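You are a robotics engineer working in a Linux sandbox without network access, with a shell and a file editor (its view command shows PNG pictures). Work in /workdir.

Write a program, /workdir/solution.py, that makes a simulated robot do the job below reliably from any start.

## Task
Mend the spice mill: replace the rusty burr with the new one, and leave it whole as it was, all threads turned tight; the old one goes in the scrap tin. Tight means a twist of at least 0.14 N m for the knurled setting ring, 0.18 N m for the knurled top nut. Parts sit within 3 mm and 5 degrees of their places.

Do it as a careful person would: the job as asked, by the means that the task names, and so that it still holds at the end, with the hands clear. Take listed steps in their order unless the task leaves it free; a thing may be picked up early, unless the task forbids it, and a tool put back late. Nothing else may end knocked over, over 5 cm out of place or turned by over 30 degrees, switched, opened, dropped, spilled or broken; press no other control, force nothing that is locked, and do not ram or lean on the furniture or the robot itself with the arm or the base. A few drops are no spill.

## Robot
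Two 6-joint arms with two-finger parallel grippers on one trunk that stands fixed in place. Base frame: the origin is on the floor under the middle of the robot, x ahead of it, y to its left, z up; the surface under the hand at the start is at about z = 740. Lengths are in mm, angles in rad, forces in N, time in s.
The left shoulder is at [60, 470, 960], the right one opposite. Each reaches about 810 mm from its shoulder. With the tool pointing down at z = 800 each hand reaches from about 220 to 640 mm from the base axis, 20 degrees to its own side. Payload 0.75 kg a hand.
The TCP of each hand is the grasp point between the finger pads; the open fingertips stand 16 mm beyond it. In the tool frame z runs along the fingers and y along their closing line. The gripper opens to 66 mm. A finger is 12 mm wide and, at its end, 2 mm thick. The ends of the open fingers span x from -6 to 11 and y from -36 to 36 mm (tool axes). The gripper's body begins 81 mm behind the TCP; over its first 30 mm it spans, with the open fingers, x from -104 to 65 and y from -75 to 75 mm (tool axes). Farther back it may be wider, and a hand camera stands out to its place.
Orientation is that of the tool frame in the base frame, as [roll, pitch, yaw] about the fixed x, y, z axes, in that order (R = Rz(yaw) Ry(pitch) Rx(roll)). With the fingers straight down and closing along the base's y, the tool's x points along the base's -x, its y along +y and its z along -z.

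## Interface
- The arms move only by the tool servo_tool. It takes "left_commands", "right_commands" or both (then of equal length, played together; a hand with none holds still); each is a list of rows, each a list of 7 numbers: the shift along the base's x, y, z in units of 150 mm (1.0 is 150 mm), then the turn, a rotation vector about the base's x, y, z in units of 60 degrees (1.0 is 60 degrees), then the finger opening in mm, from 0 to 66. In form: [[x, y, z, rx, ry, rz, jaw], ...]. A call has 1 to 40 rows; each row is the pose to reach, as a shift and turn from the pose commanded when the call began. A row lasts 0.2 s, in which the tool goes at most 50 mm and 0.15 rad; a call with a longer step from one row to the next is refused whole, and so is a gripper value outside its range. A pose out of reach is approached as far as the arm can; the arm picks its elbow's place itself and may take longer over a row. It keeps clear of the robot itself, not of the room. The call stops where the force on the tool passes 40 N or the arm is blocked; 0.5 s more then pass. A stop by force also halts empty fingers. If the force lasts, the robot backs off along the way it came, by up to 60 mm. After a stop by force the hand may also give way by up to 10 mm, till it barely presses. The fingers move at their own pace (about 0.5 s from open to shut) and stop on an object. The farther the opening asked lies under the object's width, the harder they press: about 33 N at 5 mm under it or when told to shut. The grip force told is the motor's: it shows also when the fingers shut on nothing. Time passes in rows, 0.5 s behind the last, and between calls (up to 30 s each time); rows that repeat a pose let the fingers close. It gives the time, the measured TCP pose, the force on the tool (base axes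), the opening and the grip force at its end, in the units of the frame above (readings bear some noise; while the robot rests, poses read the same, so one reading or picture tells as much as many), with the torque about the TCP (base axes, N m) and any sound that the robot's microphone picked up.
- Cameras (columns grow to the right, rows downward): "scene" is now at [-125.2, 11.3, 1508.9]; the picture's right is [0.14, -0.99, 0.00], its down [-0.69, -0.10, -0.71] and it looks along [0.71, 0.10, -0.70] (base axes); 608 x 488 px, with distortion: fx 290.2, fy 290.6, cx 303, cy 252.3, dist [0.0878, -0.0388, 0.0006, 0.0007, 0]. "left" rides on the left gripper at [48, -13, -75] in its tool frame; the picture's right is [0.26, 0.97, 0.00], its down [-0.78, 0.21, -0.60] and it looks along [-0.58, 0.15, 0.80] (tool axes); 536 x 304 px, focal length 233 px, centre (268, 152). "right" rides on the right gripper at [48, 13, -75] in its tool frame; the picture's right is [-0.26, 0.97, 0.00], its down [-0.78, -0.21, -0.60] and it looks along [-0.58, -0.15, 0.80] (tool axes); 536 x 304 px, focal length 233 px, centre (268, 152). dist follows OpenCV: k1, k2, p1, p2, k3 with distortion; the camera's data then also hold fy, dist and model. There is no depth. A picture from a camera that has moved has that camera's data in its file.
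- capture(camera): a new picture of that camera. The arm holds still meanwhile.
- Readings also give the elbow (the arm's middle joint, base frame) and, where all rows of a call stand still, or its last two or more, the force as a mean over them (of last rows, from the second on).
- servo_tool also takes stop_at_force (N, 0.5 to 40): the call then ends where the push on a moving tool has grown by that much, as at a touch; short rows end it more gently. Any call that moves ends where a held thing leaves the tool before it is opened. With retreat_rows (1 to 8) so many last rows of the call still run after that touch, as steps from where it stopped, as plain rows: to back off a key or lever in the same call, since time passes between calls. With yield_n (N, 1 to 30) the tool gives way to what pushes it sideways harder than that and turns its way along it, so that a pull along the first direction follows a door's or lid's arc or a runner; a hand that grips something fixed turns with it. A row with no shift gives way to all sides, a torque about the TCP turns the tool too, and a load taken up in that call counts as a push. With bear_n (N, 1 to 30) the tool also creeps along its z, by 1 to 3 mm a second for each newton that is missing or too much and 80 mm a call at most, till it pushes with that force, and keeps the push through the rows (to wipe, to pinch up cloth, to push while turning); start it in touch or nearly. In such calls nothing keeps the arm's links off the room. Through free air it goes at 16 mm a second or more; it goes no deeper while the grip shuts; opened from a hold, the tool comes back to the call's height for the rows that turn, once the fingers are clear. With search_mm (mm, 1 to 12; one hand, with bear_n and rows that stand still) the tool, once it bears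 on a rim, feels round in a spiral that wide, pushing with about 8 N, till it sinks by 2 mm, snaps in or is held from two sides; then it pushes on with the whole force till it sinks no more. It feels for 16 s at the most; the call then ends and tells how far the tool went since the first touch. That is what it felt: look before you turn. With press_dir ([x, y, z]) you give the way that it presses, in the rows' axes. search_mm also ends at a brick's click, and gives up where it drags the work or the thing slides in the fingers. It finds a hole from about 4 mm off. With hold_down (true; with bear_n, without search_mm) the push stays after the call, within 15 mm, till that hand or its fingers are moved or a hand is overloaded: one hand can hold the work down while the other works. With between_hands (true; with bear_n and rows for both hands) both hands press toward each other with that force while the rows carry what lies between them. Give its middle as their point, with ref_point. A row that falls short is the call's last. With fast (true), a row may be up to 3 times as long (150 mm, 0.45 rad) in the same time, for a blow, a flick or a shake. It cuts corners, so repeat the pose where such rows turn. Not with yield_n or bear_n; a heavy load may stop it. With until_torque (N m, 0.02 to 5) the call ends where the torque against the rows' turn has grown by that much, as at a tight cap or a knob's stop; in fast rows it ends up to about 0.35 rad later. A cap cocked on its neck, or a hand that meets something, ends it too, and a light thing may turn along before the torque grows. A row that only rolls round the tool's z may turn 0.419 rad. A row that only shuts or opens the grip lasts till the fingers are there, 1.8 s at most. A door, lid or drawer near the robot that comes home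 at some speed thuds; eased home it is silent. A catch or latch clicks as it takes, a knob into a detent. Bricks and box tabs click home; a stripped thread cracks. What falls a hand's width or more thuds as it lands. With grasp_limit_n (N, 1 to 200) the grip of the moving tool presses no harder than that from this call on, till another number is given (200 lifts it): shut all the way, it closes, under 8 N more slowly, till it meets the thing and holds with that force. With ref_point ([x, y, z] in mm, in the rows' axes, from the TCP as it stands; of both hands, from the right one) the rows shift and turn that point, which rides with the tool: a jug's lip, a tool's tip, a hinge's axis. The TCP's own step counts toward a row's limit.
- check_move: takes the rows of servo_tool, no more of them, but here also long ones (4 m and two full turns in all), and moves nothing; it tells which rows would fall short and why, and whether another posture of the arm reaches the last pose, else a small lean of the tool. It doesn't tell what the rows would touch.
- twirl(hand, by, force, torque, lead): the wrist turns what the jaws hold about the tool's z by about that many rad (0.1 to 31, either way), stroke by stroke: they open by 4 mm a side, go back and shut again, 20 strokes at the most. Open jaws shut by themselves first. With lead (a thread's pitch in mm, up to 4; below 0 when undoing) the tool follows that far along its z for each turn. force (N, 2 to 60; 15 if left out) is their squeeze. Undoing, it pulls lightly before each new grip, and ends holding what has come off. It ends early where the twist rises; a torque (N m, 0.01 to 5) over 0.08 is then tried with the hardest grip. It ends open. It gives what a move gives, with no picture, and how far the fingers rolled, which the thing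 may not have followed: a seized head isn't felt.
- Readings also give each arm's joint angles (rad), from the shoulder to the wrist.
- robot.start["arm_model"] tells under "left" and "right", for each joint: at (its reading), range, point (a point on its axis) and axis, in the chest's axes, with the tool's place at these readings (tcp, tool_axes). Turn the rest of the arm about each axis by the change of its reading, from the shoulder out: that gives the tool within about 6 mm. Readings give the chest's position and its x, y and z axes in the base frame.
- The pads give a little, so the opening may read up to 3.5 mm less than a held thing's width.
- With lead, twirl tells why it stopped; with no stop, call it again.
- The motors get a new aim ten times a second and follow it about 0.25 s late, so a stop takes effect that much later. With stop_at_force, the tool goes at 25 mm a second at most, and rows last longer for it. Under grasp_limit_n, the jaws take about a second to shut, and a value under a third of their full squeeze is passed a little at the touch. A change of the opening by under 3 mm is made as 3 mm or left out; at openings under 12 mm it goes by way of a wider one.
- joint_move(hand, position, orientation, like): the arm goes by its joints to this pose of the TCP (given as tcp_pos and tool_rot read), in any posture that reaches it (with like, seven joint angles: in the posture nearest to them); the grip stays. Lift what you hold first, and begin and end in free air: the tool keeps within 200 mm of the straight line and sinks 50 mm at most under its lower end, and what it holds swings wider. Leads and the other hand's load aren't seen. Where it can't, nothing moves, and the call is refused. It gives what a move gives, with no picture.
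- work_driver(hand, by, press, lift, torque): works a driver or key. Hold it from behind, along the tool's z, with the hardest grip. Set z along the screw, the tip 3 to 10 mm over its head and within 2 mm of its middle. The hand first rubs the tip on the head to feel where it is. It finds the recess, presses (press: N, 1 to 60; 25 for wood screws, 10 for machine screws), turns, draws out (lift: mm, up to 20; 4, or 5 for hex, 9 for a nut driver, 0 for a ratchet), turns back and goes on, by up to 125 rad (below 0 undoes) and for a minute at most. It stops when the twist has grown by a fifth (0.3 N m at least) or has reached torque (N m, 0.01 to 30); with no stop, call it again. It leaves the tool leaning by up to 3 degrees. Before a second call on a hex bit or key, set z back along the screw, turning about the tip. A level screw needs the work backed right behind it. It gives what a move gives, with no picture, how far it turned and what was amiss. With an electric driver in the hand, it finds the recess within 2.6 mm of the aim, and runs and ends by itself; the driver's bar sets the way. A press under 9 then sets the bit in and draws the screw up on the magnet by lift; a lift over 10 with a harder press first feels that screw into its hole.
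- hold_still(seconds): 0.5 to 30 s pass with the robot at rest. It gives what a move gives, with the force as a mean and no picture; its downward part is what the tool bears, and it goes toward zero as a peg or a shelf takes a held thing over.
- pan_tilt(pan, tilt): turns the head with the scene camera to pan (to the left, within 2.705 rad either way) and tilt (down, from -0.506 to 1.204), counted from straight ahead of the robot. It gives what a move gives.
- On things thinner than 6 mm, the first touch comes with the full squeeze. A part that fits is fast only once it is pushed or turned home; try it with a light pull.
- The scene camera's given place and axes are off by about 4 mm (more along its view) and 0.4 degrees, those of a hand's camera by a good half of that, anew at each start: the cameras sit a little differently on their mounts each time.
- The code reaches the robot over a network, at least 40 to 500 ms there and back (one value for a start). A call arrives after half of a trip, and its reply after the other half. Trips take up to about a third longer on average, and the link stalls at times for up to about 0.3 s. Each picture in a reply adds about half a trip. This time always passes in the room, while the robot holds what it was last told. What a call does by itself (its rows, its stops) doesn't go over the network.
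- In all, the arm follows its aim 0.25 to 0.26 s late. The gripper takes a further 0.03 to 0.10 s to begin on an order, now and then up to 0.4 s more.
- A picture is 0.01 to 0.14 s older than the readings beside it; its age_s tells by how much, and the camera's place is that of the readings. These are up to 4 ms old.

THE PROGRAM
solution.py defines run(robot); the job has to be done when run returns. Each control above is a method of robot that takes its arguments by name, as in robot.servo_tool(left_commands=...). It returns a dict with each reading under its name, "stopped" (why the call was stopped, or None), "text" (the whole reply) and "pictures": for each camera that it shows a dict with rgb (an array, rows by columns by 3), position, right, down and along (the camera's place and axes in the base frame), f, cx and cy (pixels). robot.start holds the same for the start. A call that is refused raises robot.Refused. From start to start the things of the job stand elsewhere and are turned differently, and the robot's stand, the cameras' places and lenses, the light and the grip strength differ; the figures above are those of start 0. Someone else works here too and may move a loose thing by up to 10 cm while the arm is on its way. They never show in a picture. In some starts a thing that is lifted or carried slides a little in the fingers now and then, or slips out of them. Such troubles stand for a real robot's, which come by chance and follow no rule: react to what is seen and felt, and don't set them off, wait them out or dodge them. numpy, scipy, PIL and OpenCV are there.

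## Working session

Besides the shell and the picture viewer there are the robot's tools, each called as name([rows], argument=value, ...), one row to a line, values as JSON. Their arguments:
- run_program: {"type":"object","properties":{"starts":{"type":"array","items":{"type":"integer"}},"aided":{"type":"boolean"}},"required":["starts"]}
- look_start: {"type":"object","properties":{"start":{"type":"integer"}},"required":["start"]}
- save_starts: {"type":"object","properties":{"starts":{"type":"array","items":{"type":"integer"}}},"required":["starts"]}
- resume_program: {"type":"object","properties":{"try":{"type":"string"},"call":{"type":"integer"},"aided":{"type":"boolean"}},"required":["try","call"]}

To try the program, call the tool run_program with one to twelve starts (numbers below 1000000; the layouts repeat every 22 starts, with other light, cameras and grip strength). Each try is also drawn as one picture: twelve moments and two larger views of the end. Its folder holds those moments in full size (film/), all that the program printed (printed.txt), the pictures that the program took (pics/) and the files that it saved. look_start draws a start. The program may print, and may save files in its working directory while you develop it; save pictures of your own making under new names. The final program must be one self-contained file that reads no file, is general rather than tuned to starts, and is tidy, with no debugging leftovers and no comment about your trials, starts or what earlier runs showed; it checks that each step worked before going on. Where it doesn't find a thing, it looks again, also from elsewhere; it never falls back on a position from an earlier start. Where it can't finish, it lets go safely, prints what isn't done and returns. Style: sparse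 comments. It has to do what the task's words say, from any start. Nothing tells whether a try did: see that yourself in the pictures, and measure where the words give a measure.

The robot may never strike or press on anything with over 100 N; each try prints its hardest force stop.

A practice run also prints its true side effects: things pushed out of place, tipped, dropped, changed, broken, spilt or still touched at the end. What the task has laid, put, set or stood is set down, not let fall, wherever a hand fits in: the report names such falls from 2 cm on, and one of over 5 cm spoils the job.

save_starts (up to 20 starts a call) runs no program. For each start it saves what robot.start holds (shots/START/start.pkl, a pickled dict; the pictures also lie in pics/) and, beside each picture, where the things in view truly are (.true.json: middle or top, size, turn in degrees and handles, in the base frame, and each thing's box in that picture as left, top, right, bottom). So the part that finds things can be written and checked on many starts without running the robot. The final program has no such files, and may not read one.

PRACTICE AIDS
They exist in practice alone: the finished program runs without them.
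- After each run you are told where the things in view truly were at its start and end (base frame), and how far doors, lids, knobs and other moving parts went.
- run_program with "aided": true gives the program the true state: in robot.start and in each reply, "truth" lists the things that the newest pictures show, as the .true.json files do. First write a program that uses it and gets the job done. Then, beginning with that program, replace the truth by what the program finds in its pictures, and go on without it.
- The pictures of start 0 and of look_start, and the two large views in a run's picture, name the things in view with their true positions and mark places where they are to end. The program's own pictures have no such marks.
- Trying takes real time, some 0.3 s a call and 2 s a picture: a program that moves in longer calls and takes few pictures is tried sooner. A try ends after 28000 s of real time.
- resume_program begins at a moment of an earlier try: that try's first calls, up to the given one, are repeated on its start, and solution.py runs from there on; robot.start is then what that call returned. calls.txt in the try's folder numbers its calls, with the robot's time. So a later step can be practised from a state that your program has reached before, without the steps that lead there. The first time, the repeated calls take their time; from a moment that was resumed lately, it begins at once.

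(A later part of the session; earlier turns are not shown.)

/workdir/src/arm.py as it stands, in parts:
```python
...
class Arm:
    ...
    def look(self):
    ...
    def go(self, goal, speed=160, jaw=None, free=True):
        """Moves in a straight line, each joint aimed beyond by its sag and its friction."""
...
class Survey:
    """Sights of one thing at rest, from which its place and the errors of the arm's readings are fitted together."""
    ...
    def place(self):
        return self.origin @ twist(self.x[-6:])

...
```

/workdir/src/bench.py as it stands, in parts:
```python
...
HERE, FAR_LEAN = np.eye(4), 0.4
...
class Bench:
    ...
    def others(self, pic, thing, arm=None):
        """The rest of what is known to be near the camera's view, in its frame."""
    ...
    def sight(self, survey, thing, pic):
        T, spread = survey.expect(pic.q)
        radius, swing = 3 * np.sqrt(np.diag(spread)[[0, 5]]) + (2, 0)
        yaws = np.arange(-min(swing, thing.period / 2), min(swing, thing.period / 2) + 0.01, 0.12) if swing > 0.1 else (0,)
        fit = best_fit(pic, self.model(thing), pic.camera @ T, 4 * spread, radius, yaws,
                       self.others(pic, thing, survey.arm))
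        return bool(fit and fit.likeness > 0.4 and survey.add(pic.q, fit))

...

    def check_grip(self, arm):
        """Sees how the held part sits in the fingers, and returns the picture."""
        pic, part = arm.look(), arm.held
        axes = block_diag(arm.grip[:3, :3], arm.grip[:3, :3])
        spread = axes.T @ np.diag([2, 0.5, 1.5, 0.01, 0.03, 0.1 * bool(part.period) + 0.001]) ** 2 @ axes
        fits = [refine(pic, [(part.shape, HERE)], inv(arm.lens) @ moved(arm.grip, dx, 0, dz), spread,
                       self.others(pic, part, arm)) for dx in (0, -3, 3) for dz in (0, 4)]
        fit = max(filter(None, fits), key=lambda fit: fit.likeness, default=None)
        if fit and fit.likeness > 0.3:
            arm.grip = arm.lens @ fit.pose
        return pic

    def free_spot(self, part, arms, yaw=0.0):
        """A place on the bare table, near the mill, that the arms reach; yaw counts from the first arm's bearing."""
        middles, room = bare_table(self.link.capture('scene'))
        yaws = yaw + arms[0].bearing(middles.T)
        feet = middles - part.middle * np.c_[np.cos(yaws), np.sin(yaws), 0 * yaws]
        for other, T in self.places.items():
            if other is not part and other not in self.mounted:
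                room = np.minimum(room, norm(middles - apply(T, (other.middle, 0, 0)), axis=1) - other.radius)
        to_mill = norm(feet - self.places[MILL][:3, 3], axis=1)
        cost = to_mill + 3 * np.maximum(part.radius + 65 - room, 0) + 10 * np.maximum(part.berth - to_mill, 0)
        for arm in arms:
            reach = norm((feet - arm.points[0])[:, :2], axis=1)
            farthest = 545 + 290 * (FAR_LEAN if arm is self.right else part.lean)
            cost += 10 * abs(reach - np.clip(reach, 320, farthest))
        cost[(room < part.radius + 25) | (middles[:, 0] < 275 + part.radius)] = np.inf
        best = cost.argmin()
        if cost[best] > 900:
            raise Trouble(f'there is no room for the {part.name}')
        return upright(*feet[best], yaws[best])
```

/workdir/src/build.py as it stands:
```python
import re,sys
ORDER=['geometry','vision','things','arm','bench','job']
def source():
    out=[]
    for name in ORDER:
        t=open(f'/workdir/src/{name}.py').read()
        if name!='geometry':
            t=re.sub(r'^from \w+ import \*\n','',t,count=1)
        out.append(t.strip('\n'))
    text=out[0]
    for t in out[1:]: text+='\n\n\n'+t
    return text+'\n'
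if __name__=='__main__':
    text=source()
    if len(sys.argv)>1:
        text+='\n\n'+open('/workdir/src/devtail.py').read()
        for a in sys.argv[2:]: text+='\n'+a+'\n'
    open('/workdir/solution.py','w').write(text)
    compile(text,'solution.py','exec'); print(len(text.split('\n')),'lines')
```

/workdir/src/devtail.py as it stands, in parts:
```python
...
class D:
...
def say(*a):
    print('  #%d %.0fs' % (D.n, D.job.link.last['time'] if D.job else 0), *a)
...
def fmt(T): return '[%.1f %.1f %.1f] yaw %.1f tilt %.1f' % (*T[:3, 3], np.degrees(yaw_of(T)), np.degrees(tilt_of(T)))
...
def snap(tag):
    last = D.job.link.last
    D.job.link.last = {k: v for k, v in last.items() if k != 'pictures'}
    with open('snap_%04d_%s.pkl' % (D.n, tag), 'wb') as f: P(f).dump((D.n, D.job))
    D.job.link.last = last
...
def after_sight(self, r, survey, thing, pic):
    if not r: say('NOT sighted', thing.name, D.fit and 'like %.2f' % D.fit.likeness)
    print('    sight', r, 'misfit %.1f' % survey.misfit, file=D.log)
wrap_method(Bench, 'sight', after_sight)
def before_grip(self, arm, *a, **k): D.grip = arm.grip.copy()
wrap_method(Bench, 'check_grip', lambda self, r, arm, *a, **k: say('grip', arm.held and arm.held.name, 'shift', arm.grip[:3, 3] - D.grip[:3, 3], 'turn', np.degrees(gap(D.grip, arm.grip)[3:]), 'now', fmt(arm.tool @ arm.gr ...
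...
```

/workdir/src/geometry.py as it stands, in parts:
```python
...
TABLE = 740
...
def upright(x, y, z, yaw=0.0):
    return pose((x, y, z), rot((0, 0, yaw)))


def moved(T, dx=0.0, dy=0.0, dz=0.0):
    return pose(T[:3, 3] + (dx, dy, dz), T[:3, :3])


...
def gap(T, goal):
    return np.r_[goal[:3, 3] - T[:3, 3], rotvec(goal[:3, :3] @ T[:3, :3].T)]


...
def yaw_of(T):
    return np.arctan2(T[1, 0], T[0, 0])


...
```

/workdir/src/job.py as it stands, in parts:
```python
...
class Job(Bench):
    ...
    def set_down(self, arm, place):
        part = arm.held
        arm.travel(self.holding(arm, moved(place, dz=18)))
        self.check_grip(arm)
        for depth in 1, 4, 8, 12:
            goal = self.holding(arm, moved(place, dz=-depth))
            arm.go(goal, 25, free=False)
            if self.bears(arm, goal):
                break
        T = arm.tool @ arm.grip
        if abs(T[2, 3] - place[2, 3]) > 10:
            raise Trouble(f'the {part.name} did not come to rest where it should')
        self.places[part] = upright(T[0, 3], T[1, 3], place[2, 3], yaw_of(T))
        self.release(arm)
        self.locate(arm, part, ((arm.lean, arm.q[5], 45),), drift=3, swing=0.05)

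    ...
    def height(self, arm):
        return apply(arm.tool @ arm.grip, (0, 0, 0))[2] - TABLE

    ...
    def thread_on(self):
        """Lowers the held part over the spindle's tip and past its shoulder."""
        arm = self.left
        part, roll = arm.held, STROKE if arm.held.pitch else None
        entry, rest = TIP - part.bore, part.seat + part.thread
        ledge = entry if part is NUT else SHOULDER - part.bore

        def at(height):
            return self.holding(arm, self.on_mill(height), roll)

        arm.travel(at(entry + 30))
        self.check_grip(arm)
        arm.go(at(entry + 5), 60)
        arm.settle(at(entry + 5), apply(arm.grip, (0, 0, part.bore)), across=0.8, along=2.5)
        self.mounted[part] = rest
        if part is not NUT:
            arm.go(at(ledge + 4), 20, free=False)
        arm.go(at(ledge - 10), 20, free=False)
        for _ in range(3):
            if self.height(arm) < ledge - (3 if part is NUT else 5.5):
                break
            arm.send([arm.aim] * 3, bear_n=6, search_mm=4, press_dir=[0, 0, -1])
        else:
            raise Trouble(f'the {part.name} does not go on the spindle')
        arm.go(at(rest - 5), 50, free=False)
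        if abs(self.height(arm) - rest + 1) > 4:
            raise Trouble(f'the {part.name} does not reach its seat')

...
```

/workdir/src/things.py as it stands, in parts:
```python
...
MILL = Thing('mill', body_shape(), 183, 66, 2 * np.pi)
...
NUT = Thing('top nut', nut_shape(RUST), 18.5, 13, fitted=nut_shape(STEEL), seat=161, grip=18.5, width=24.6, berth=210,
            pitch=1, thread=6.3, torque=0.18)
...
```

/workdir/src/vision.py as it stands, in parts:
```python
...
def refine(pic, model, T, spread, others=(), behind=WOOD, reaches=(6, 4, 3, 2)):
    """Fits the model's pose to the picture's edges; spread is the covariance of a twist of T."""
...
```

View /workdir/tmp/m.png

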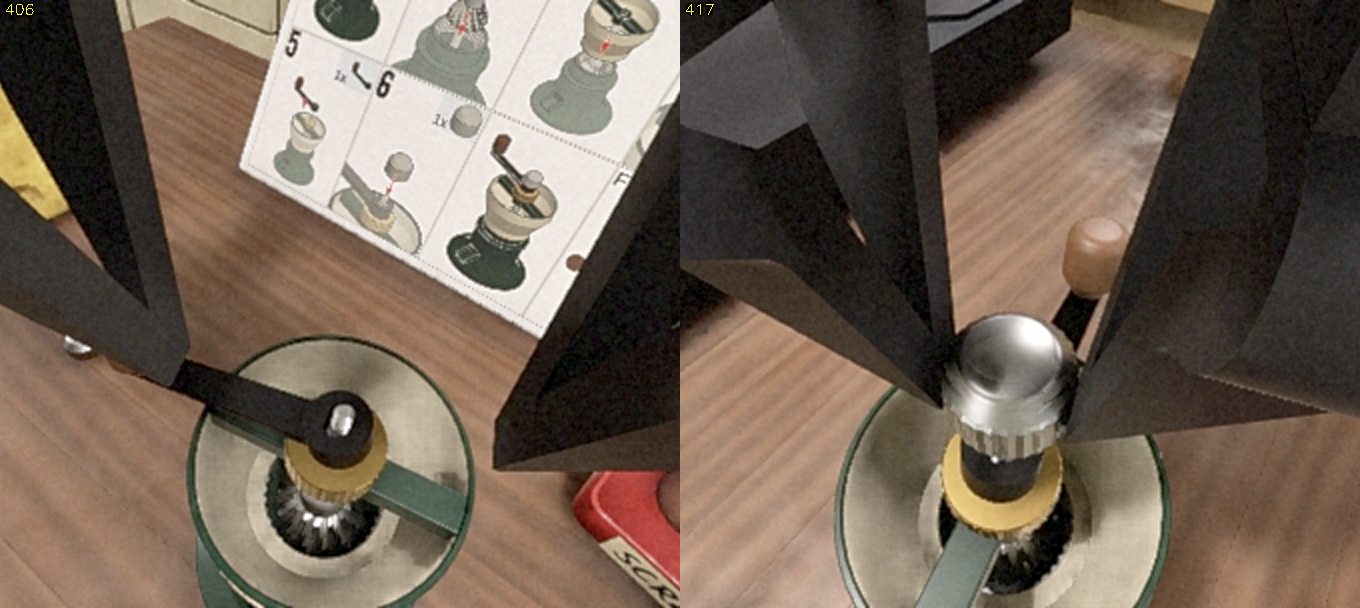

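```bash
cd /workdir; awk '$1+0>=284 && $1+0<=296 || $1+0>=316 && $1+0<=323|| $1+0>=341 && $1+0<=373 || $1+0>=392 && $1+0<=400' runs/019_start1/log.txt | cut -c1-330 | sed 's/servo l //; s/  */ /g'; grep -h -i -E 'felt|spiral|sank|touch' runs/01[345]*/printed.txt | cut -c1-250 | sort | uniq -c | head
```

```text
284 452.1 2 p [298.1 135.5 815.3] j6 -0.00 F [ 0.9 -0.9 0.4] Tz 0.03 o 39.0
285 453.1 2 p [298.7 134.9 779.9] j6 -0.01 F [0.5 0. 1.2] Tz -0.02 o 39.0
286 454.4 3 p [298.9 135.2 779.6] j6 -0.01 F [-0.5 0.7 0. ] Tz -0.04 o 39.0
287 455.6 2 p [299.3 134.4 779.8] j6 -0.01 F [-1. 0.7 0.2] Tz 0.0 o 19.8
288 457.7 7 p [299. 135.2 978.4] j6 -0.00 F [ 0.2 -0.2 -2.2] Tz 0.02 o 19.8
289 459.1 4 p [453.5 103.4 978.6] j6 0.01 F [-2.3 1.9 -2.3] Tz -0.05 o 19.8
290 459.1 captu l 0 {'camera': 'left'} p [453.5 103.4 978.6] j6 0.01 F [-2.3 1.9 -2.3] Tz -0.05 o 19.8
291 460.6 2 p [453.8 103. 955.6] j6 0.00 F [ 0.3 0.1 -0.5] Tz 0.04 o 19.8
292 461.9 3 p [452.5 102.9 955.1] j6 0.00 F [-2.5 1.3 -2. ] Tz 0.02 o 19.8
293 463.1 3 p [453.1 103.5 945.1] j6 0.00 F [ 0.4 -0.2 -0.3] Tz -0.05 o 19.8
294 464.6 4 p [454.6 100.3 931.6] j6 0.00 F [ 2.1 -2.6 0.2] Tz -0.04 o 18.9
295 467.0 9 p [453.9 100.4 848. ] j6 -0.00 F [ 0.6 -0.8 4.3] Tz 0.03 o 18.9
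296 468.3 2 p [454.3 100. 848. ] j6 0.00 F [ 0.5 0.7 -1.3] Tz 0.04 o 39.0
316 495.4 captu l 0 {'camera': 'left'} p [456.1 98.6 943. ] j6 -0.60 F [ 4.1 -3.8 -1.8] Tz -0.02 o 21.3
317 497.2 2 p [455.8 98.8 921.6] j6 -0.61 F [ 4.1 -4.1 -1.2] Tz 0.01 o 21.3
318 498.4 3 p [455.4 98.8 909.9] j6 -0.62 F [ 2.5 -2.4 -1.8] Tz 0.02 o 21.3
319 499.8 4 p [456.1 97.8 904.5] j6 -0.61 F [-1.2 0.7 8.1] Tz 0.01 o 21.3
320 508.4 3 {'bear_n': 6, 'search_mm': 4, 'press_dir': [0, 0, -1]} p [454.6 95.8 893. ] j6 -0.62 F [-3.6 3.7 -2. ] Tz -0.02 o 20.7 the left tool went since the first touch: [-1.7, -2.1, -10.9] stopped in row 3 (left hand): it sank and bears again, or is held from two sides; the commanded pose is now the measured one
321 509.2 joint l 0 {'hand': 'left'} p [454.7 95.7 893. ] j6 -0.62 F [-0.3 -0.4 -2.3] Tz 0.0 o 20.7
322 510.4 3 p [455.1 96.1 867. ] j6 -0.62 F [ 0.2 -0.7 2.6] Tz 0.05 o 20.7
323 511.7 2 p [455.1 96.2 867. ] j6 -0.62 F [ 0.2 0.9 -0.4] Tz 0.01 o 42.6
341 538.2 captu l 0 {'camera': 'left'} p [455.9 101.1 961. ] j6 2.70 F [-3.2 4. -1.9] Tz -0.02 o 34.8
342 539.6 2 p [456.9 98.5 937.2] j6 2.71 F [ 0.3 0.9 -0.8] Tz -0.05 o 34.8
343 540.9 3 p [456.2 97.5 939.4] j6 2.71 F [-1.4 0.4 -1.2] Tz 0.04 o 34.8
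344 542.3 4 p [455.6 98.3 924.7] j6 2.70 F [ 1.6 -2.7 0. ] Tz -0.01 o 34.8
345 543.8 4 p [455.8 98.3 920. ] j6 2.71 F [-1.5 -0.3 9.9] Tz -0.02 o 34.8
346 548.8 3 {'bear_n': 6, 'search_mm': 4, 'press_dir': [0, 0, -1]} p [454.2 99.5 901.6] j6 2.70 F [-1.9 0.5 -1.1] Tz 0.0 o 34.8 the left tool went since the first touch: [-1.3, 1.0, -18.4] stopped in row 3 (left hand): it sank and bears again, or is held from two sides; the commanded pose is now the measured one
347 549.6 joint l 0 {'hand': 'left'} p [454.3 99.5 901.5] j6 2.70 F [ 2.1 -1.7 4. ] Tz 0.03 o 34.8
348 550.4 1 p [454.4 99.1 901.4] j6 2.71 F [-6. 4.8 1.7] Tz 0.01 o 34.8
349 554.9 19 p [454.8 99. 900.3] j6 -2.68 F [-4.3 3.7 2.4] Tz 0.08 o 34.8
350 555.9 2 p [454.5 99.2 900.4] j6 -2.69 F [ 1.5 -1.6 -14.6] Tz -0.03 o 34.8
351 556.8 1 p [454.8 99. 900.2] j6 -2.70 F [-4.3 4.4 4.2] Tz 0.05 o 34.8
352 558.0 2 p [455.1 98.5 900.3] j6 -2.70 F [ 2.5 -2.4 0.2] Tz -0.01 o 54.0
353 561.6 15 p [454.6 99.1 902.1] j6 2.69 F [-1. 0.9 -0.2] Tz -0.05 o 54.0
354 563.4 2 p [454.8 98.2 902. ] j6 2.69 F [-0.6 0. -0.2] Tz 0.04 o 34.2
355 567.6 18 {'until_torque': 0.1} p [455.2 98.9 901.3] j6 -2.69 F [ 2.2 -2.9 0.6] Tz 0.03 o 34.2
356 568.9 2 p [455.3 98.9 899.3] j6 -2.69 F [ 3.1 -3. 0.6] Tz -0.04 o 54.0
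357 572.5 15 p [455.6 99.2 902.1] j6 2.69 F [-0.3 -0.3 0.6] Tz -0.03 o 54.0
358 573.8 3 p [455.8 97.4 900.8] j6 2.70 F [ 0.4 -0.4 1.4] Tz -0.01 o 54.0
359 575.0 3 p [454.7 99.6 898.7] j6 2.70 F [-1.9 2.2 0.7] Tz 0.0 o 54.0
360 576.8 2 p [454.5 99.5 898.7] j6 2.70 F [ 1.9 -1.5 1.5] Tz 0.01 o 35.1
361 581.0 18 {'until_torque': 0.1} p [454.1 99. 898.2] j6 -2.69 F [-0.2 -1.9 -0.3] Tz 0.09 o 34.8
362 582.4 2 p [454.5 98.7 898.2] j6 -2.69 F [ 1.3 -1.4 -0.6] Tz -0.03 o 54.0
363 586.1 15 p [454.3 99.2 898.9] j6 2.69 F [ 0.4 0.2 -0.3] Tz -0.02 o 54.0
364 587.3 3 p [455. 97.5 898.8] j6 2.69 F [ 1. -0.5 -0.6] Tz -0.01 o 54.0
365 588.6 3 p [455.5 98.4 899. ] j6 2.69 F [ 0. 0.2 -1.2] Tz 0.04 o 54.0
366 590.3 2 p [455.1 97.9 898.5] j6 2.69 F [ 0.2 -1.1 0.3] Tz 0.02 o 35.1
367 593.0 18 {'until_torque': 0.1} p [454. 99.2 898. ] j6 0.12 F [0.4 0. 1.6] Tz -0.11 o 34.8 stopped in row 11 (left hand): the torque grew by the amount asked; the commanded pose is now the measured one
368 593.9 joint l 0 {'hand': 'left'} p [454.1 99.3 897.9] j6 0.13 F [ 2. -1.1 3.5] Tz 0.08 o 34.8
369 594.8 1 p [453.8 99.9 898.1] j6 0.02 F [-0.9 -0.2 0.2] Tz 0.17 o 34.2
370 595.6 1 p [453.6 100.1 898.1] j6 -0.09 F [-2.1 2.4 -0.5] Tz 0.22 o 34.2
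371 596.5 1 p [453.4 100.7 898.2] j6 -0.20 F [-2.2 1.6 0.6] Tz 0.29 o 34.2
372 597.4 1 p [453.9 100.7 898. ] j6 -0.31 F [ 0.3 -1.3 1.3] Tz 0.35 o 34.2
373 598.9 2 p [454.1 100.4 898.1] j6 -0.31 F [ 1.4 -1.5 0.3] Tz 0.01 o 54.3
392 623.2 captu l 0 {'camera': 'left'} p [454.1 103.6 959.2] j6 -0.62 F [-3.7 2.5 -1.6] Tz 0.06 o 22.2
393 624.9 3 p [455.6 102.2 931.1] j6 -0.63 F [ 0.3 -0.7 -0.3] Tz 0.0 o 22.2
394 626.1 3 p [456. 100.3 933.5] j6 -0.62 F [ 0.2 0.1 -1.4] Tz 0.02 o 22.2
395 627.4 3 p [457.3 100.7 921.4] j6 -0.62 F [ 2.3 -0.9 -0.2] Tz -0.01 o 22.2
396 628.8 4 p [457.6 100.4 918.7] j6 -0.62 F [-0.6 3.4 15. ] Tz -0.01 o 22.2
397 633.9 3 {'bear_n': 6, 'search_mm': 4, 'press_dir': [0, 0, -1]} p [455.4 101.4 907.8] j6 -0.62 F [-0.3 0.9 0. ] Tz -0.02 o 22.2 the left tool went since the first touch: [-2.0, 0.9, -11.0] stopped in row 3 (left hand): it sank and bears again, or is held from two sides; the commanded pose is now the measured one
398 634.8 joint l 0 {'hand': 'left'} p [455.4 101. 907.7] j6 -0.62 F [-0.9 0.8 -0.2] Tz 0.01 o 22.2
399 635.6 1 p [455.8 100.9 907.6] j6 -0.62 F [-6.6 6.7 5.6] Tz -0.02 o 22.2
400 636.8 2 p [456.3 100. 907.9] j6 -0.62 F [ 1.2 -0.2 -0.5] Tz -0.03 o 41.1
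      1     > stopped in row 3 (left hand): it sank and bears again, or is held from two sides; the commanded pose is now the measured one
      1     > the left tool went since the first touch: [-2.1, 2.2, -18.5]
      1 #34 touch part [459.11  97.36 901.1 ] tilt [-0.35  0.03] F [ 1.2 -0.8  0. ] Tz -0.01 o 35.1
```

```bash
cd /workdir/src; python - <<'EOF'
t=open('bench.py').read()
old=t[t.index('    def check_grip'):t.index('    def free_spot')]
new='''    def check_grip(self, arm, pic):
        """Sees how the held part sits in the fingers."""
        part, axes = arm.held, block_diag(arm.grip[:3, :3], arm.grip[:3, :3])
        spread = axes.T @ np.diag([1, 0.3, 0.7, 0.01, 0.02, 0.1 * bool(part.period) + 0.001]) ** 2 @ axes
        shape = part.fitted if part.fitted and norm(gap(arm.tool, self.places[MILL])[:2]) < 40 else part.shape
        best = 0.3, arm.grip
        for dx, dz in (0, 0), (-3, 0), (3, 0), (0, 4), (0, 8):
            fit = refine(pic, [(shape, HERE)], inv(arm.lens) @ moved(arm.grip, dx, 0, dz), spread,
                         self.others(pic, part, arm), reaches=(4, 3, 2))
            if fit:
                score = fit.likeness - 0.03 * norm(gap(arm.grip, arm.lens @ fit.pose)[:3])
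                best = max(best, (score, arm.lens @ fit.pose), key=lambda entry: entry[0])
        arm.grip = best[1]

'''
t=t.replace(old,new)
open('bench.py','w').write(t)
t=open('job.py').read()
t=t.replace("self.check_grip(arm)\n        for depth","self.check_grip(arm, arm.look())\n        for depth")
t=t.replace("""        self.check_grip(arm)
        arm.go(at(entry + 5), 60)""","""        pic = arm.look()
        self.check_grip(arm, pic)
        survey = Survey(arm, self.places[MILL], (2, 2, 0.3, 0.001, 0.001, 0.004))
        if self.sight(survey, MILL, pic):
            self.places[MILL] = upright(*survey.place[:2, 3], TABLE, yaw_of(self.places[MILL]))
        arm.go(at(entry + 5), 60)""")
t=t.replace("""        for _ in range(3):
            if self.height(arm) < ledge - (3 if part is NUT else 5.5):
                break
""","""        for attempt in range(3):
            if attempt if part is NUT else self.height(arm) < ledge - 5.5:
                break
""")
t=t.replace("if abs(self.height(arm) - rest + 1) > 4:","if abs(self.height(arm) - rest + 1) > 6:")
open('job.py','w').write(t)
t=open('devtail.py').read()
t=t.replace("def before_grip(self, arm, *a, **k): D.grip = arm.grip.copy()","""def before_grip(self, arm, pic, *a, **k):
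    D.grip = arm.grip.copy(); tones, pic.tones = pic.tones, None
    self.pic = pic; snap('grip'); del self.pic; pic.tones = tones""")
t=t.replace("""    if not r: say('NOT sighted'""","""    if survey.arm.held and r: say('held sight', thing.name, 'like %.2f' % D.fit.likeness, fmt(survey.place))
    if not r: say('NOT sighted'""")
open('devtail.py','w').write(t)
EOF
cd ..; python src/build.py dev
```

```text
1259 lines
```

run_program(starts=[2,3,4,5], aided=true)

```text
start 2: the program ran to its end; ended at 813 s after 498 calls; force stops 0; side effects: none; picture: runs/020_start2/film.png
truly, at the start (base frame, mm): spice mill body middle [547.0, 230.0, 826.0], turned -64.0 degrees; new burr middle [397.0, -30.0, 761.0], turned -93.0 degrees; mill hopper middle [548.0, 230.0, 850.0], turned -64.0 degrees; mill crank middle [530.0, 266.0, 907.0], turned -64.0 degrees; knurled setting ring middle [548.0, 230.0, 884.0], turned -64.0 degrees; knurled top nut middle [548.0, 230.0, 910.0], turned -64.0 degrees; rusty burr middle [548.0, 230.0, 827.0], turned -64.0 degrees; scrap tin top [605.0, -85.0, 744.0], turned -90.0 degrees; spare part tray middle [397.0, -30.0, 746.0], turned -93.0 degrees
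truly, at the end (base frame, mm): spice mill body middle [547.0, 231.0, 826.0], turned -63.0 degrees; new burr middle [548.0, 231.0, 827.0], turned -53.0 degrees; mill hopper middle [549.0, 231.0, 850.0], turned -62.0 degrees; mill crank middle [531.0, 267.0, 907.0], turned -64.0 degrees; knurled setting ring middle [548.0, 231.0, 884.0], turned 86.0 degrees; knurled top nut middle [548.0, 231.0, 910.0], turned -168.0 degrees; rusty burr middle [608.0, -81.0, 761.0], turned -120.0 degrees; scrap tin top [605.0, -85.0, 744.0], turned -90.0 degrees; small yellow t-shirt middle [562.0, 591.0, 774.0], its own corners (two of the hem, then the upper outer ends) [[562.0, 522.0, 742.0], [562.0, 579.0, 741.0], [656.0, 620.0, 741.0], [480.0, 532.0, 745.0]], the middle of its top edge [567.0, 682.0, 741.0], 21% lying open
 TRUE#346 [367.0, 217.0] foot 740.0 yaw -84.0 tilt 0
  #354 551s grip setting ring shift [-1.55  0.72  0.14] turn [0.15 0.08 0.  ] now [552.9 233.7 940.1] yaw -114.1 tilt 0.4 TRUE#354 [548.0, 231.0] foot 941.0 yaw 84.0 tilt 1
  #354 551s held sight mill like 0.66 [555.0 233.3 740.0] yaw -61.9 tilt 0.0
  #360 558s threaded on, height 141.0
  #363 565s loose False
  #386 610s tighten setting ring True (np.float64(0.045000000000000005),)
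  #393 619s located mill [555.3 233.0 740.0] yaw -61.4 tilt 0.0 TRUE#393 [547.0, 231.0] foot 740.0 yaw -63.0 tilt 0
  #393 619s measure setting ring like 0.51 [-0.3 -1.0 139.3] yaw -0.0 tilt 0.6 TRUE#393 [548.0, 231.0] foot 878.0 yaw 86.0 tilt 0
fit the crank
  #393 619s == step 13 put_on crank wall 847
  #398 626s located crank [453.9 386.6 740.0] yaw -37.8 tilt 0.0 TRUE#398 [417.0, 408.0] foot 740.0 yaw -38.0 tilt 0
  #406 637s grip crank shift [-0.39  0.32 -1.28] turn [ 0.26  0.58 -1.61] now [553.5 231.8 939.4] yaw -56.5 tilt 1.1 TRUE#406 [525.0, 262.0] foot 939.0 yaw -56.0 tilt 0
  #406 637s held sight mill like 0.73 [555.6 233.2 739.9] yaw -61.4 tilt 0.0
  #410 642s threaded on, height 152.2
  #417 650s located mill [555.2 233.1 740.0] yaw -61.3 tilt 0.0 TRUE#417 [547.0, 231.0] foot 740.0 yaw -63.0 tilt 0
  #417 650s measure crank like 0.69 [-0.1 -0.5 149.8] yaw 1.4 tilt 0.6 TRUE#417 [526.0, 265.0] foot 884.0 yaw -57.0 tilt 4
fit the top nut
  #417 650s == step 14 put_on top nut wall 891
  #422 655s located top nut [356.0 300.1 740.0] yaw 86.7 tilt 0.0 TRUE#422 [349.0, 300.0] foot 740.0 yaw 54.0 tilt 0
  #431 671s grip top nut shift [-0.66  0.22 -0.59] turn [0.1 0.1 0. ] now [554.2 234.5 939.3] yaw -114.0 tilt 1.0 TRUE#431 [550.0, 233.0] foot 940.0 yaw -147.0 tilt 2
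  #431 671s held sight mill like 0.53 [555.2 233.0 740.0] yaw -61.3 tilt 0.0
  #437 690s threaded on, height 164.7
  #440 696s loose False
  #483 792s tighten top nut True (np.float64(0.046),)
  #491 802s located mill [555.4 233.0 740.0] yaw -61.8 tilt 0.0 TRUE#491 [547.0, 231.0] foot 740.0 yaw -63.0 tilt 0
  #491 802s measure top nut like 0.75 [-0.1 -0.6 161.3] yaw -0.0 tilt 0.4 TRUE#491 [548.0, 231.0] foot 901.0 yaw -168.0 tilt 0
set the crank straight
  #491 802s == step 15 straighten wall 1215
  #497 809s located mill [555.6 233.0 740.0] yaw -61.8 tilt 0.0 TRUE#497 [547.0, 231.0] foot 740.0 yaw -63.0 tilt 0
  #497 809s measure crank like 0.60 [0.0 -0.1 150.0] yaw -1.1 tilt 0.0 TRUE#497 [531.0, 267.0] foot 890.0 yaw -64.0 tilt 0
  #498 813s end, wall 1225

start 3: the program ran to its end; ended at 471 s after 312 calls; force stops 1, the hardest at 50 N; side effects: sm burr is still touched; picture: runs/020_start3/film.png
truly, at the start (base frame, mm): spice mill body middle [456.0, 102.0, 826.0], turned -109.0 degrees; new burr middle [439.0, -86.0, 761.0], turned -94.0 degrees; mill hopper middle [457.0, 102.0, 850.0], turned -109.0 degrees; mill crank middle [470.0, 140.0, 907.0], turned -109.0 degrees; knurled setting ring middle [457.0, 102.0, 884.0], turned -109.0 degrees; knurled top nut middle [457.0, 102.0, 910.0], turned -109.0 degrees; rusty burr middle [457.0, 102.0, 827.0], turned -109.0 degrees; scrap tin top [685.0, -142.0, 744.0], turned -79.0 degrees; spare part tray middle [439.0, -86.0, 746.0], turned -94.0 degrees
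truly, at the end (base frame, mm): spice mill body middle [456.0, 102.0, 826.0], turned -109.0 degrees; new burr middle [457.0, 102.0, 907.0], turned -65.0 degrees; mill hopper middle [553.0, 248.0, 768.0], turned -91.0 degrees; mill crank middle [420.0, 320.0, 756.0], turned -93.0 degrees; knurled setting ring middle [301.0, 9.0, 746.0], turned -128.0 degrees; knurled top nut middle [287.0, 230.0, 749.0], turned 48.0 degrees; rusty burr middle [688.0, -142.0, 761.0], turned -167.0 degrees; scrap tin top [685.0, -142.0, 744.0], turned -79.0 degrees; spare part tray middle [439.0, -86.0, 746.0], turned -94.0 degrees; spice mill leaflet middle [807.0, 181.0, 873.0], turned -88.0 degrees; scrap tin middle [685.0, -142.0, 755.0], turned -79.0 degrees; small yellow t-shirt middle [612.0, 491.0, 774.0], its own corners (two of the hem, then the upper outer ends) [[612.0, 422.0, 742.0], [612.0, 479.0, 741.0], [706.0, 520.0, 741.0], [530.0, 432.0, 745.0]], the middle of its top edge [617.0, 582.0, 741.0], 21% lying open
ip rusty burr shift [0. 0. 0.] turn [0. 0. 0.] now [692.5 -147.2 755.2] yaw -162.4 tilt 10.2 TRUE#261 [686.0, -144.0] foot 751.0 yaw -166.0 tilt 11
  #267 413s located rusty burr [697.2 -143.9 744.0] yaw -162.4 tilt 0.0 TRUE#267 [688.0, -142.0] foot 744.0 yaw -167.0 tilt 0
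fetch the new burr
  #267 413s == step 9 fetch wall 585
  #272 419s located new burr [444.4 -89.6 744.0] yaw 91.3 tilt 0.0 TRUE#272 [439.0, -86.0] foot 744.0 yaw -94.0 tilt 0
  #279 428s spot new burr [305.0 120.0 740.0] yaw -8.8 tilt 0.0
  #282 432s grip new burr shift [ 0.68 -0.63 -0.11] turn [-1.29  0.79  0.01] now [303.1 121.0 756.8] yaw 115.1 tilt 1.5 TRUE#282 [298.0, 123.0] foot 753.0 yaw -70.0 tilt 0
  #287 437s located new burr [303.8 121.3 740.0] yaw 115.1 tilt 0.0 TRUE#287 [298.0, 123.0] foot 740.0 yaw -70.0 tilt 0
  #294 449s located mill [459.8 104.3 740.0] yaw -108.8 tilt 0.0 TRUE#294 [456.0, 102.0] foot 740.0 yaw -109.0 tilt 0
fit the new burr
  #294 449s == step 10 put_on new burr wall 619
  #298 454s located new burr [301.6 124.6 740.0] yaw 115.1 tilt 0.0 TRUE#298 [298.0, 123.0] foot 740.0 yaw -70.0 tilt 0
  #307 465s grip new burr shift [-0.43  0.06  0.34] turn [ 0.18  1.52 -0.  ] now [459.9 104.5 939.5] yaw 126.3 tilt 1.7 TRUE#307 [457.0, 101.0] foot 941.0 yaw -61.0 tilt 0
  #307 465s held sight mill like 0.98 [460.0 104.4 740.0] yaw -108.8 tilt 0.0
  #311 470s > stopped in row 6 (left hand): the force on the tool passed its limit at 50 N (the readings are from after the stop); the commanded pose is now the measured one
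Traceback (most recent call last):
  File "solution.py", line 1252, in run
    D.job.work(first)
    ~~~~~~~~~~^^^^^^^
  File "solution.py", line 1139, in work
    step(*arguments)
    ~~~~^^^^^^^^^^^^
  File "solution.py", line 1240, in f
    return step(*a)
  File "solution.py", line 1112, in put_on
    self.thread_on()
    ~~~~~~~~~~~~~~^^
  File "solution.py", line 1184, in outer
    r = inner(self, *a, **k)
  File "solution.py", line 1075, in thread_on
    arm.go(at(rest - 5), 50, free=False)
    ~~~~~~^^^^^^^^^^^^^^^^^^^^^^^^^^^^^^
  File "solution.py", line 622, in go
    self.send(aims, jaw)
    ~~~~~~~~~^^^^^^^^^^^
  File "solution.py", line 597, in send
    raise Trouble(f'the {self.side} arm was stopped ({stop})')
<run_path>.Trouble: the left arm was stopped (stopped in row 6 (left hand): the force on the tool passed its limit at 50 N (the readings are from after the stop); the commanded pose is now the measured one)
  #312 471s end, wall 653

start 4: the program ran to its end; ended at 495 s after 318 calls; force stops 1, the hardest at 54 N; side effects: sm burr is still touched; picture: runs/020_start4/film.png
truly, at the start (base frame, mm): spice mill body middle [499.0, 115.0, 826.0], turned -138.0 degrees; new burr middle [493.0, -155.0, 761.0], turned -62.0 degrees; mill hopper middle [500.0, 115.0, 850.0], turned -138.0 degrees; mill crank middle [529.0, 142.0, 907.0], turned -138.0 degrees; knurled setting ring middle [500.0, 115.0, 884.0], turned -138.0 degrees; knurled top nut middle [500.0, 115.0, 910.0], turned -138.0 degrees; rusty burr middle [500.0, 115.0, 827.0], turned -138.0 degrees; scrap tin top [705.0, -235.0, 744.0], turned -90.0 degrees; spare part tray middle [493.0, -155.0, 746.0], turned -62.0 degrees
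truly, at the end (base frame, mm): spice mill body middle [499.0, 115.0, 826.0], turned -138.0 degrees; new burr middle [500.0, 114.0, 827.0], turned -16.0 degrees; mill hopper middle [531.0, 273.0, 768.0], turned -119.0 degrees; mill crank middle [325.0, 253.0, 756.0], turned -132.0 degrees; knurled setting ring middle [345.0, 11.0, 746.0], turned -159.0 degrees; knurled top nut middle [433.0, 311.0, 749.0], turned 25.0 degrees; rusty burr middle [706.0, -238.0, 761.0], turned 157.0 degrees; scrap tin top [705.0, -235.0, 744.0], turned -90.0 degrees; spare part tray middle [493.0, -155.0, 746.0], turned -62.0 degrees; spice mill leaflet middle [854.0, 62.0, 873.0], turned -89.0 degrees; small yellow t-shirt middle [662.0, 441.0, 774.0], its own corners (two of the hem, then the upper outer ends) [[662.0, 372.0, 742.0], [662.0, 429.0, 741.0], [756.0, 470.0, 741.0], [580.0, 382.0, 745.0]], the middle of its top edge [667.0, 532.0, 741.0], 21% lying open; scrap tin middle [705.0, -235.0, 755.0], turned -90.0 degrees
rr shift [ 0.84 -1.24 -0.92] turn [-0.49  0.57  0.  ] now [710.4 -251.9 760.2] yaw 166.1 tilt 2.6 TRUE#261 [705.0, -240.0] foot 759.0 yaw 157.0 tilt 3
  #267 422s located rusty burr [712.6 -249.1 744.0] yaw 166.0 tilt 0.0 TRUE#267 [706.0, -238.0] foot 744.0 yaw 157.0 tilt 0
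fetch the new burr
  #267 422s == step 9 fetch wall 597
  #272 428s located new burr [497.1 -164.0 744.0] yaw 27.7 tilt 0.0 TRUE#272 [493.0, -155.0] foot 744.0 yaw -62.0 tilt 0
  #280 438s spot new burr [350.0 115.0 740.0] yaw -62.4 tilt 0.0
  #283 443s grip new burr shift [-0.43 -0.75 -0.18] turn [-1.5   0.98 -0.  ] now [349.8 114.8 757.8] yaw 57.3 tilt 2.0 TRUE#283 [338.0, 119.0] foot 755.0 yaw -33.0 tilt 1
  #288 448s located new burr [350.1 113.3 740.0] yaw 57.3 tilt 0.0 TRUE#288 [339.0, 119.0] foot 740.0 yaw -34.0 tilt 0
  #295 460s located mill [504.3 112.3 740.0] yaw -137.5 tilt 0.0 TRUE#295 [499.0, 115.0] foot 740.0 yaw -138.0 tilt 0
fit the new burr
  #295 460s == step 10 put_on new burr wall 641
  #299 465s located new burr [343.5 117.4 740.0] yaw 57.3 tilt 0.0 TRUE#299 [339.0, 119.0] foot 740.0 yaw -34.0 tilt 0
  #309 476s grip new burr shift [-0.03 -0.25  0.46] turn [-0.44  0.81  0.  ] now [502.3 116.4 939.7] yaw 70.2 tilt 0.5 TRUE#309 [497.0, 118.0] foot 942.0 yaw -19.0 tilt 1
  #309 476s held sight mill like 0.96 [504.5 112.3 740.1] yaw -137.5 tilt 0.0
  #317 494s > stopped in row 2 (left hand): the force on the tool passed its limit at 54 N (the readings are from after the stop); the commanded pose is now the measured one
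Traceback (most recent call last):
  File "solution.py", line 1252, in run
    D.job.work(first)
    ~~~~~~~~~~^^^^^^^
  File "solution.py", line 1139, in work
    step(*arguments)
    ~~~~^^^^^^^^^^^^
  File "solution.py", line 1240, in f
    return step(*a)
  File "solution.py", line 1112, in put_on
    self.thread_on()
    ~~~~~~~~~~~~~~^^
  File "solution.py", line 1184, in outer
    r = inner(self, *a, **k)
  File "solution.py", line 1075, in thread_on
    arm.go(at(rest - 5), 50, free=False)
    ~~~~~~^^^^^^^^^^^^^^^^^^^^^^^^^^^^^^
  File "solution.py", line 622, in go
    self.send(aims, jaw)
    ~~~~~~~~~^^^^^^^^^^^
  File "solution.py", line 597, in send
    raise Trouble(f'the {self.side} arm was stopped ({stop})')
<run_path>.Trouble: the left arm was stopped (stopped in row 2 (left hand): the force on the tool passed its limit at 54 N (the readings are from after the stop); the commanded pose is now the measured one)
  #318 495s end, wall 699

start 5: the program ran to its end; ended at 474 s after 303 calls; force stops 1, the hardest at 54 N; side effects: sm burr is still touched; picture: runs/020_start5/film.png
truly, at the start (base frame, mm): spice mill body middle [412.0, 86.0, 826.0], turned -54.0 degrees; new burr middle [447.0, -111.0, 761.0], turned -107.0 degrees; mill hopper middle [413.0, 86.0, 850.0], turned -54.0 degrees; mill crank middle [389.0, 118.0, 907.0], turned -54.0 degrees; knurled setting ring middle [413.0, 86.0, 884.0], turned -54.0 degrees; knurled top nut middle [413.0, 86.0, 910.0], turned -54.0 degrees; rusty burr middle [413.0, 86.0, 827.0], turned -54.0 degrees; scrap tin top [608.0, -106.0, 744.0], turned -90.0 degrees; spare part tray middle [447.0, -111.0, 746.0], turned -107.0 degrees
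truly, at the end (base frame, mm): spice mill body middle [412.0, 86.0, 826.0], turned -54.0 degrees; new burr middle [413.0, 86.0, 827.0], turned -69.0 degrees; mill hopper middle [425.0, 398.0, 768.0], turned -17.0 degrees; mill crank middle [301.0, 318.0, 756.0], turned -51.0 degrees; knurled setting ring middle [554.0, 256.0, 746.0], turned -37.0 degrees; knurled top nut middle [456.0, 291.0, 749.0], turned 114.0 degrees; rusty burr middle [615.0, -100.0, 761.0], turned -123.0 degrees; scrap tin top [608.0, -106.0, 744.0], turned -90.0 degrees; spare part tray middle [447.0, -111.0, 746.0], turned -107.0 degrees; scrap tin middle [608.0, -106.0, 755.0], turned -90.0 degrees; spice mill leaflet middle [783.0, 142.0, 873.0], turned -92.0 degrees
407s grip rusty burr shift [-2.01 -0.48 -0.96] turn [-0.89  0.35  0.  ] now [620.8 -93.3 759.6] yaw 55.9 tilt 1.3 TRUE#253 [612.0, -102.0] foot 755.0 yaw -114.0 tilt 1
  #258 412s located rusty burr [625.0 -91.3 744.0] yaw 56.0 tilt 0.0 TRUE#258 [615.0, -100.0] foot 744.0 yaw -123.0 tilt 0
fetch the new burr
  #258 412s == step 9 fetch wall 589
  #263 417s located new burr [454.9 -102.8 744.0] yaw 73.7 tilt 0.0 TRUE#263 [447.0, -111.0] foot 744.0 yaw -107.0 tilt 0
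  #268 423s spot new burr [300.0 5.0 740.0] yaw -35.8 tilt 0.0
  #271 427s grip new burr shift [-2.27 -0.39  0.33] turn [-0.68  0.42  0.  ] now [300.8 7.4 758.4] yaw 94.2 tilt 0.8 TRUE#271 [294.0, -2.0] foot 758.0 yaw -93.0 tilt 0
  #277 433s located new burr [300.4 4.9 740.0] yaw 94.3 tilt 0.0 TRUE#277 [294.0, -3.0] foot 740.0 yaw -93.0 tilt 0
  #284 444s located mill [422.7 99.8 740.0] yaw 101.8 tilt 0.0 TRUE#284 [412.0, 86.0] foot 740.0 yaw -54.0 tilt 0
fit the new burr
  #284 444s == step 10 put_on new burr wall 625
  #288 449s located new burr [306.3 7.1 740.0] yaw 94.3 tilt 0.0 TRUE#288 [294.0, -3.0] foot 740.0 yaw -93.0 tilt 0
  #294 456s grip new burr shift [ 0.24 -0.01  4.53] turn [ 0.01  1.22 -0.  ] now [426.3 102.1 934.8] yaw 111.1 tilt 1.0 TRUE#294 [415.0, 89.0] foot 937.0 yaw -70.0 tilt 2
  #294 456s held sight mill like 1.00 [422.9 99.4 740.0] yaw 101.8 tilt 0.0
  #302 474s > stopped in row 2 (left hand): the force on the tool passed its limit at 54 N (the readings are from after the stop); the commanded pose is now the measured one
Traceback (most recent call last):
  File "solution.py", line 1252, in run
    D.job.work(first)
    ~~~~~~~~~~^^^^^^^
  File "solution.py", line 1139, in work
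    step(*arguments)
    ~~~~^^^^^^^^^^^^
  File "solution.py", line 1240, in f
    return step(*a)
  File "solution.py", line 1112, in put_on
    self.thread_on()
    ~~~~~~~~~~~~~~^^
  File "solution.py", line 1184, in outer
    r = inner(self, *a, **k)
  File "solution.py", line 1075, in thread_on
    arm.go(at(rest - 5), 50, free=False)
    ~~~~~~^^^^^^^^^^^^^^^^^^^^^^^^^^^^^^
  File "solution.py", line 622, in go
    self.send(aims, jaw)
    ~~~~~~~~~^^^^^^^^^^^
  File "solution.py", line 597, in send
    raise Trouble(f'the {self.side} arm was stopped ({stop})')
<run_path>.Trouble: the left arm was stopped (stopped in row 2 (left hand): the force on the tool passed its limit at 54 N (the readings are from after the stop); the commanded pose is now the measured one)
  #303 474s end, wall 675
```

```bash
cd /workdir; for s in 3 4 5; do echo "--- $s"; grep -E '^[0-9]+ ' runs/020_start$s/log.txt | tail -9 | cut -c1-260 | sed 's/servo l //; s/  */ /g'; done; grep -E 'NOT|search|mill \[|>' runs/020_start5/printed.txt | cut -c1-150; for s in 2 3 4; do echo "--- $s"; grep -E 'NOT|search| > ' runs/020_start$s/printed.txt | cut -c1-150; done
```

```text
--- 3
304 461.2 2 p [302.4 126.5 778.2] j6 0.05 F [-0.8 1.3 -0.4] Tz -0.04 o 19.0
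305 463.2 7 p [303.1 127. 978.2] j6 0.06 F [ 0.4 0.7 -2.2] Tz 0.04 o 19.0
306 464.6 4 p [458.9 105.5 977.9] j6 -0.01 F [-2.6 2.6 -2.4] Tz -0.01 o 19.0
307 464.6 captu l 0 {'camera': 'left'} p [458.9 105.5 977.9] j6 -0.01 F [-2.6 2.6 -2.4] Tz -0.01 o 19.0
308 465.9 2 p [458.7 105.3 953.9] j6 0.00 F [ 1.4 -1.1 -0.7] Tz -0.03 o 19.0
309 467.1 3 p [458.2 104.9 945. ] j6 -0.00 F [ 0.9 -0.5 -0.2] Tz 0.05 o 19.0
310 468.5 4 p [458. 105.5 927.1] j6 -0.00 F [-0.7 -1.2 -0.3] Tz 0.02 o 19.0
311 470.2 9 p [459.6 104.6 924.3] j6 -0.00 F [-1.9 1.4 2.8] Tz 0.04 o 19.0 stops so far: 1, the hardest at 50 N stopped in row 6 (left hand): the force on the tool passed its limit at 50 N (the readings are from after the stop); the commanded pose i
312 471.0 joint l 0 {'hand': 'left'} p [459.5 105.2 924.5] j6 -0.00 F [ 0.3 1.2 -3. ] Tz 0.01 o 19.0 stops so far: 1, the hardest at 50 N
--- 4
310 477.8 2 p [504.1 115.6 955.4] j6 0.02 F [-0.3 0.3 0.5] Tz 0.03 o 18.9
311 479.0 3 p [503.9 113.4 953.7] j6 0.02 F [ 0.5 0.3 -1.8] Tz 0.03 o 18.9
312 480.2 3 p [502.6 114.9 955.3] j6 0.02 F [-0.2 0. -2.9] Tz -0.01 o 18.9
313 481.4 3 p [503.9 113.4 956. ] j6 0.02 F [ 0.9 -0.5 -1.6] Tz 0.02 o 18.9
314 482.7 3 p [505.1 114. 944.7] j6 0.02 F [ 0.4 -0.7 0.8] Tz 0.01 o 18.9
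315 484.1 4 p [506.4 113.3 937.3] j6 0.02 F [1.7 0.7 9.9] Tz 0.04 o 18.9
316 493.1 3 {'bear_n': 6, 'search_mm': 4, 'press_dir': [0, 0, -1]} p [503.9 113.8 853.4] j6 0.01 F [-0.5 -0.3 -0.7] Tz 0.03 o 18.9 the left tool went since the first touch: [-1.8, 0.4, -84.1]
317 494.2 2 p [506. 112.4 843. ] j6 0.01 F [-1.9 1.1 3.5] Tz 0.01 o 19.0 stops so far: 1, the hardest at 54 N stopped in row 2 (left hand): the force on the tool passed its limit at 54 N (the readings are from after the stop); the commanded pose is
318 495.0 joint l 0 {'hand': 'left'} p [506. 112.6 843.1] j6 0.01 F [-2.1 1.1 -2.3] Tz 0.02 o 19.0 stops so far: 1, the hardest at 54 N
--- 5
295 457.4 2 p [419.1 103.9 959.7] j6 0.03 F [ 1.1 0.1 -0.9] Tz 0.02 o 19.0
296 458.6 3 p [420. 103.9 959.5] j6 0.03 F [-0.6 0.5 -1. ] Tz -0.04 o 19.0
297 459.8 3 p [420.5 103.3 959.7] j6 0.03 F [ 0.9 -1.8 -1.3] Tz 0.01 o 19.0
298 460.9 3 p [420.5 103.3 959.7] j6 0.03 F [ 0.2 0.9 -1.4] Tz 0.01 o 19.0
299 462.1 3 p [419.2 102.3 945.9] j6 0.03 F [-0.6 -0.4 -0.3] Tz 0.01 o 19.0
300 463.3 3 p [420.9 100.3 941.2] j6 0.03 F [-0.5 0.6 11.2] Tz 0.06 o 19.0
301 472.4 3 {'bear_n': 6, 'search_mm': 4, 'press_dir': [0, 0, -1]} p [420. 103.2 850.9] j6 0.02 F [-0.8 -0.4 -0.1] Tz 0.01 o 19.0 the left tool went since the first touch: [-0.1, 3.0, -90.8]
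302 473.5 2 p [422.3 100.8 845.9] j6 0.01 F [-0.4 0.4 1.7] Tz 0.01 o 19.0 stops so far: 1, the hardest at 54 N stopped in row 2 (left hand): the force on the tool passed its limit at 54 N (the readings are from after the stop); the commanded pose is
303 474.2 joint l 0 {'hand': 'left'} p [422.2 101.1 846. ] j6 0.01 F [-0.1 -0.8 -0.4] Tz -0.01 o 19.0 stops so far: 1, the hardest at 54 N
  #3 7s scene mill [422.1 101.5 740.0] yaw -54.4 tilt 0.0 TRUE#3 [412.0, 86.0] foot 740.0 yaw -54.0 tilt 0
  #50 94s located mill [422.6 98.4 740.0] yaw 100.5 tilt 0.0 TRUE#50 [412.0, 86.0] foot 740.0 yaw -54.0 tilt 0
  #56 99s located mill [422.5 98.3 740.0] yaw 100.7 tilt 0.0 TRUE#56 [412.0, 86.0] foot 740.0 yaw -54.0 tilt 0
  #122 217s located mill [422.3 98.1 740.0] yaw 101.2 tilt 0.0 TRUE#122 [412.0, 86.0] foot 740.0 yaw -54.0 tilt 0
  #140 238s NOT sighted crank like 0.35
  #142 240s hand search crank [329.1 297.9 740.0] yaw -49.0 tilt 0.0 TRUE#142 [301.0, 318.0] foot 740.0 yaw -51.0 tilt 0
  #152 258s located mill [422.4 98.6 740.0] yaw 101.6 tilt 0.0 TRUE#152 [412.0, 86.0] foot 740.0 yaw -54.0 tilt 0
  #191 326s located mill [422.2 98.4 740.0] yaw 101.8 tilt 0.0 TRUE#191 [412.0, 86.0] foot 740.0 yaw -54.0 tilt 0
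  #215 356s located mill [422.4 99.0 740.0] yaw 101.8 tilt 0.0 TRUE#215 [412.0, 86.0] foot 740.0 yaw -54.0 tilt 0
  #284 444s located mill [422.7 99.8 740.0] yaw 101.8 tilt 0.0 TRUE#284 [412.0, 86.0] foot 740.0 yaw -54.0 tilt 0
  #302 474s > stopped in row 2 (left hand): the force on the tool passed its limit at 54 N (the readings are from after the stop); the commanded pose 
<run_path>.Trouble: the left arm was stopped (stopped in row 2 (left hand): the force on the tool passed its limit at 54 N (the readings are from afte
--- 2
--- 3
  #311 470s > stopped in row 6 (left hand): the force on the tool passed its limit at 50 N (the readings are from after the stop); the commanded pose 
--- 4
  #317 494s > stopped in row 2 (left hand): the force on the tool passed its limit at 54 N (the readings are from after the stop); the commanded pose 
```

```bash
cd /workdir; sed -n '/== step 2/,/== step 3/p' runs/020_start5/log.txt | grep -E 'fit|captu' | cut -c1-110; cd src; python vf.py 020_start5 33 50 100
```

```text
34 51.3 captu l 0 {'camera': 'left'} p [ 339.9  184.6 1059.8] j6 0.00 F [-1.5  0.8 -1. ] Tz 0.05 o 66.0
    fit r 99 yaws 53 cpu 19.7 ('like 0.59 share 0.77 n 373', '[416.0 100.0 737.2] yaw 98.7 tilt 2.1')
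    sight True misfit 7.4
36 72.5 captu l 0 {'camera': 'left'} p [395.1 129.4 980.2] j6 -0.00 F [-2.3  1.8  0.3] Tz 0.0 o 66.0
    fit r 8 yaws 1 cpu 0.3 ('like 0.65 share 0.70 n 514', '[421.0 98.6 740.0] yaw 101.0 tilt 0.2')
    sight True misfit 9.8
38 76.1 captu l 0 {'camera': 'left'} p [427.7 117.5 977.8] j6 -1.42 F [-2.   2.4 -1.3] Tz 0.01 o 66.0
    fit r 16 yaws 1 cpu 0.3 ('like 0.41 share 0.55 n 497', '[427.7 102.0 740.3] yaw 101.1 tilt 0.4')
    sight True misfit 12.7
40 79.3 captu l 0 {'camera': 'left'} p [434.6  95.6 979.4] j6 -2.79 F [-2.6  2.8 -1.3] Tz 0.02 o 66.0
    fit r 8 yaws 1 cpu 0.3 ('like 0.43 share 0.58 n 470', '[423.0 99.6 740.4] yaw 103.1 tilt 0.2')
    sight True misfit 16.4
43 83.0 captu l 0 {'camera': 'left'} p [394.9 164.5 980.5] j6 -1.11 F [ 2.  -1.5 -0.2] Tz 0.03 o 66.0
    fit r 8 yaws 1 cpu 0.3 ('like 0.45 share 0.55 n 414', '[421.5 99.0 738.8] yaw 101.8 tilt 0.3')
    sight True misfit 18.3
46 86.4 captu l 0 {'camera': 'left'} p [357.2 130.5 981.1] j6 1.07 F [-0.2 -0.5  0.8] Tz 0.02 o 66.0
    fit r 6 yaws 1 cpu 0.3 ('like 0.66 share 0.71 n 563', '[422.8 98.7 739.7] yaw 97.9 tilt 0.0')
    sight True misfit 24.7
48 90.6 captu l 0 {'camera': 'left'} p [419.6  85.4 979.8] j6 2.44 F [-3.3  2.9 -0.5] Tz -0.02 o 66.0
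    fit r 6 yaws 1 cpu 0.3 ('like 0.65 share 0.69 n 508', '[422.9 98.4 740.4] yaw 97.8 tilt 0.1')
    sight True misfit 29.1
50 93.9 captu l 0 {'camera': 'left'} p [407.3  98.4 973.9] j6 1.15 F [ 2.  -3.   0.5] Tz 0.0 o 66.0
    fit r 5 yaws 1 cpu 0.3 ('like 0.64 share 0.68 n 537', '[423.0 97.5 740.3] yaw 101.1 tilt 0.3')
    sight True misfit 32.5
51 93.9 captu l 0 {'camera': 'scene'} p [406.9  98.6 973.6] j6 1.15 F [ 2.  -3.   0.5] Tz 0.0 o 66.0
```

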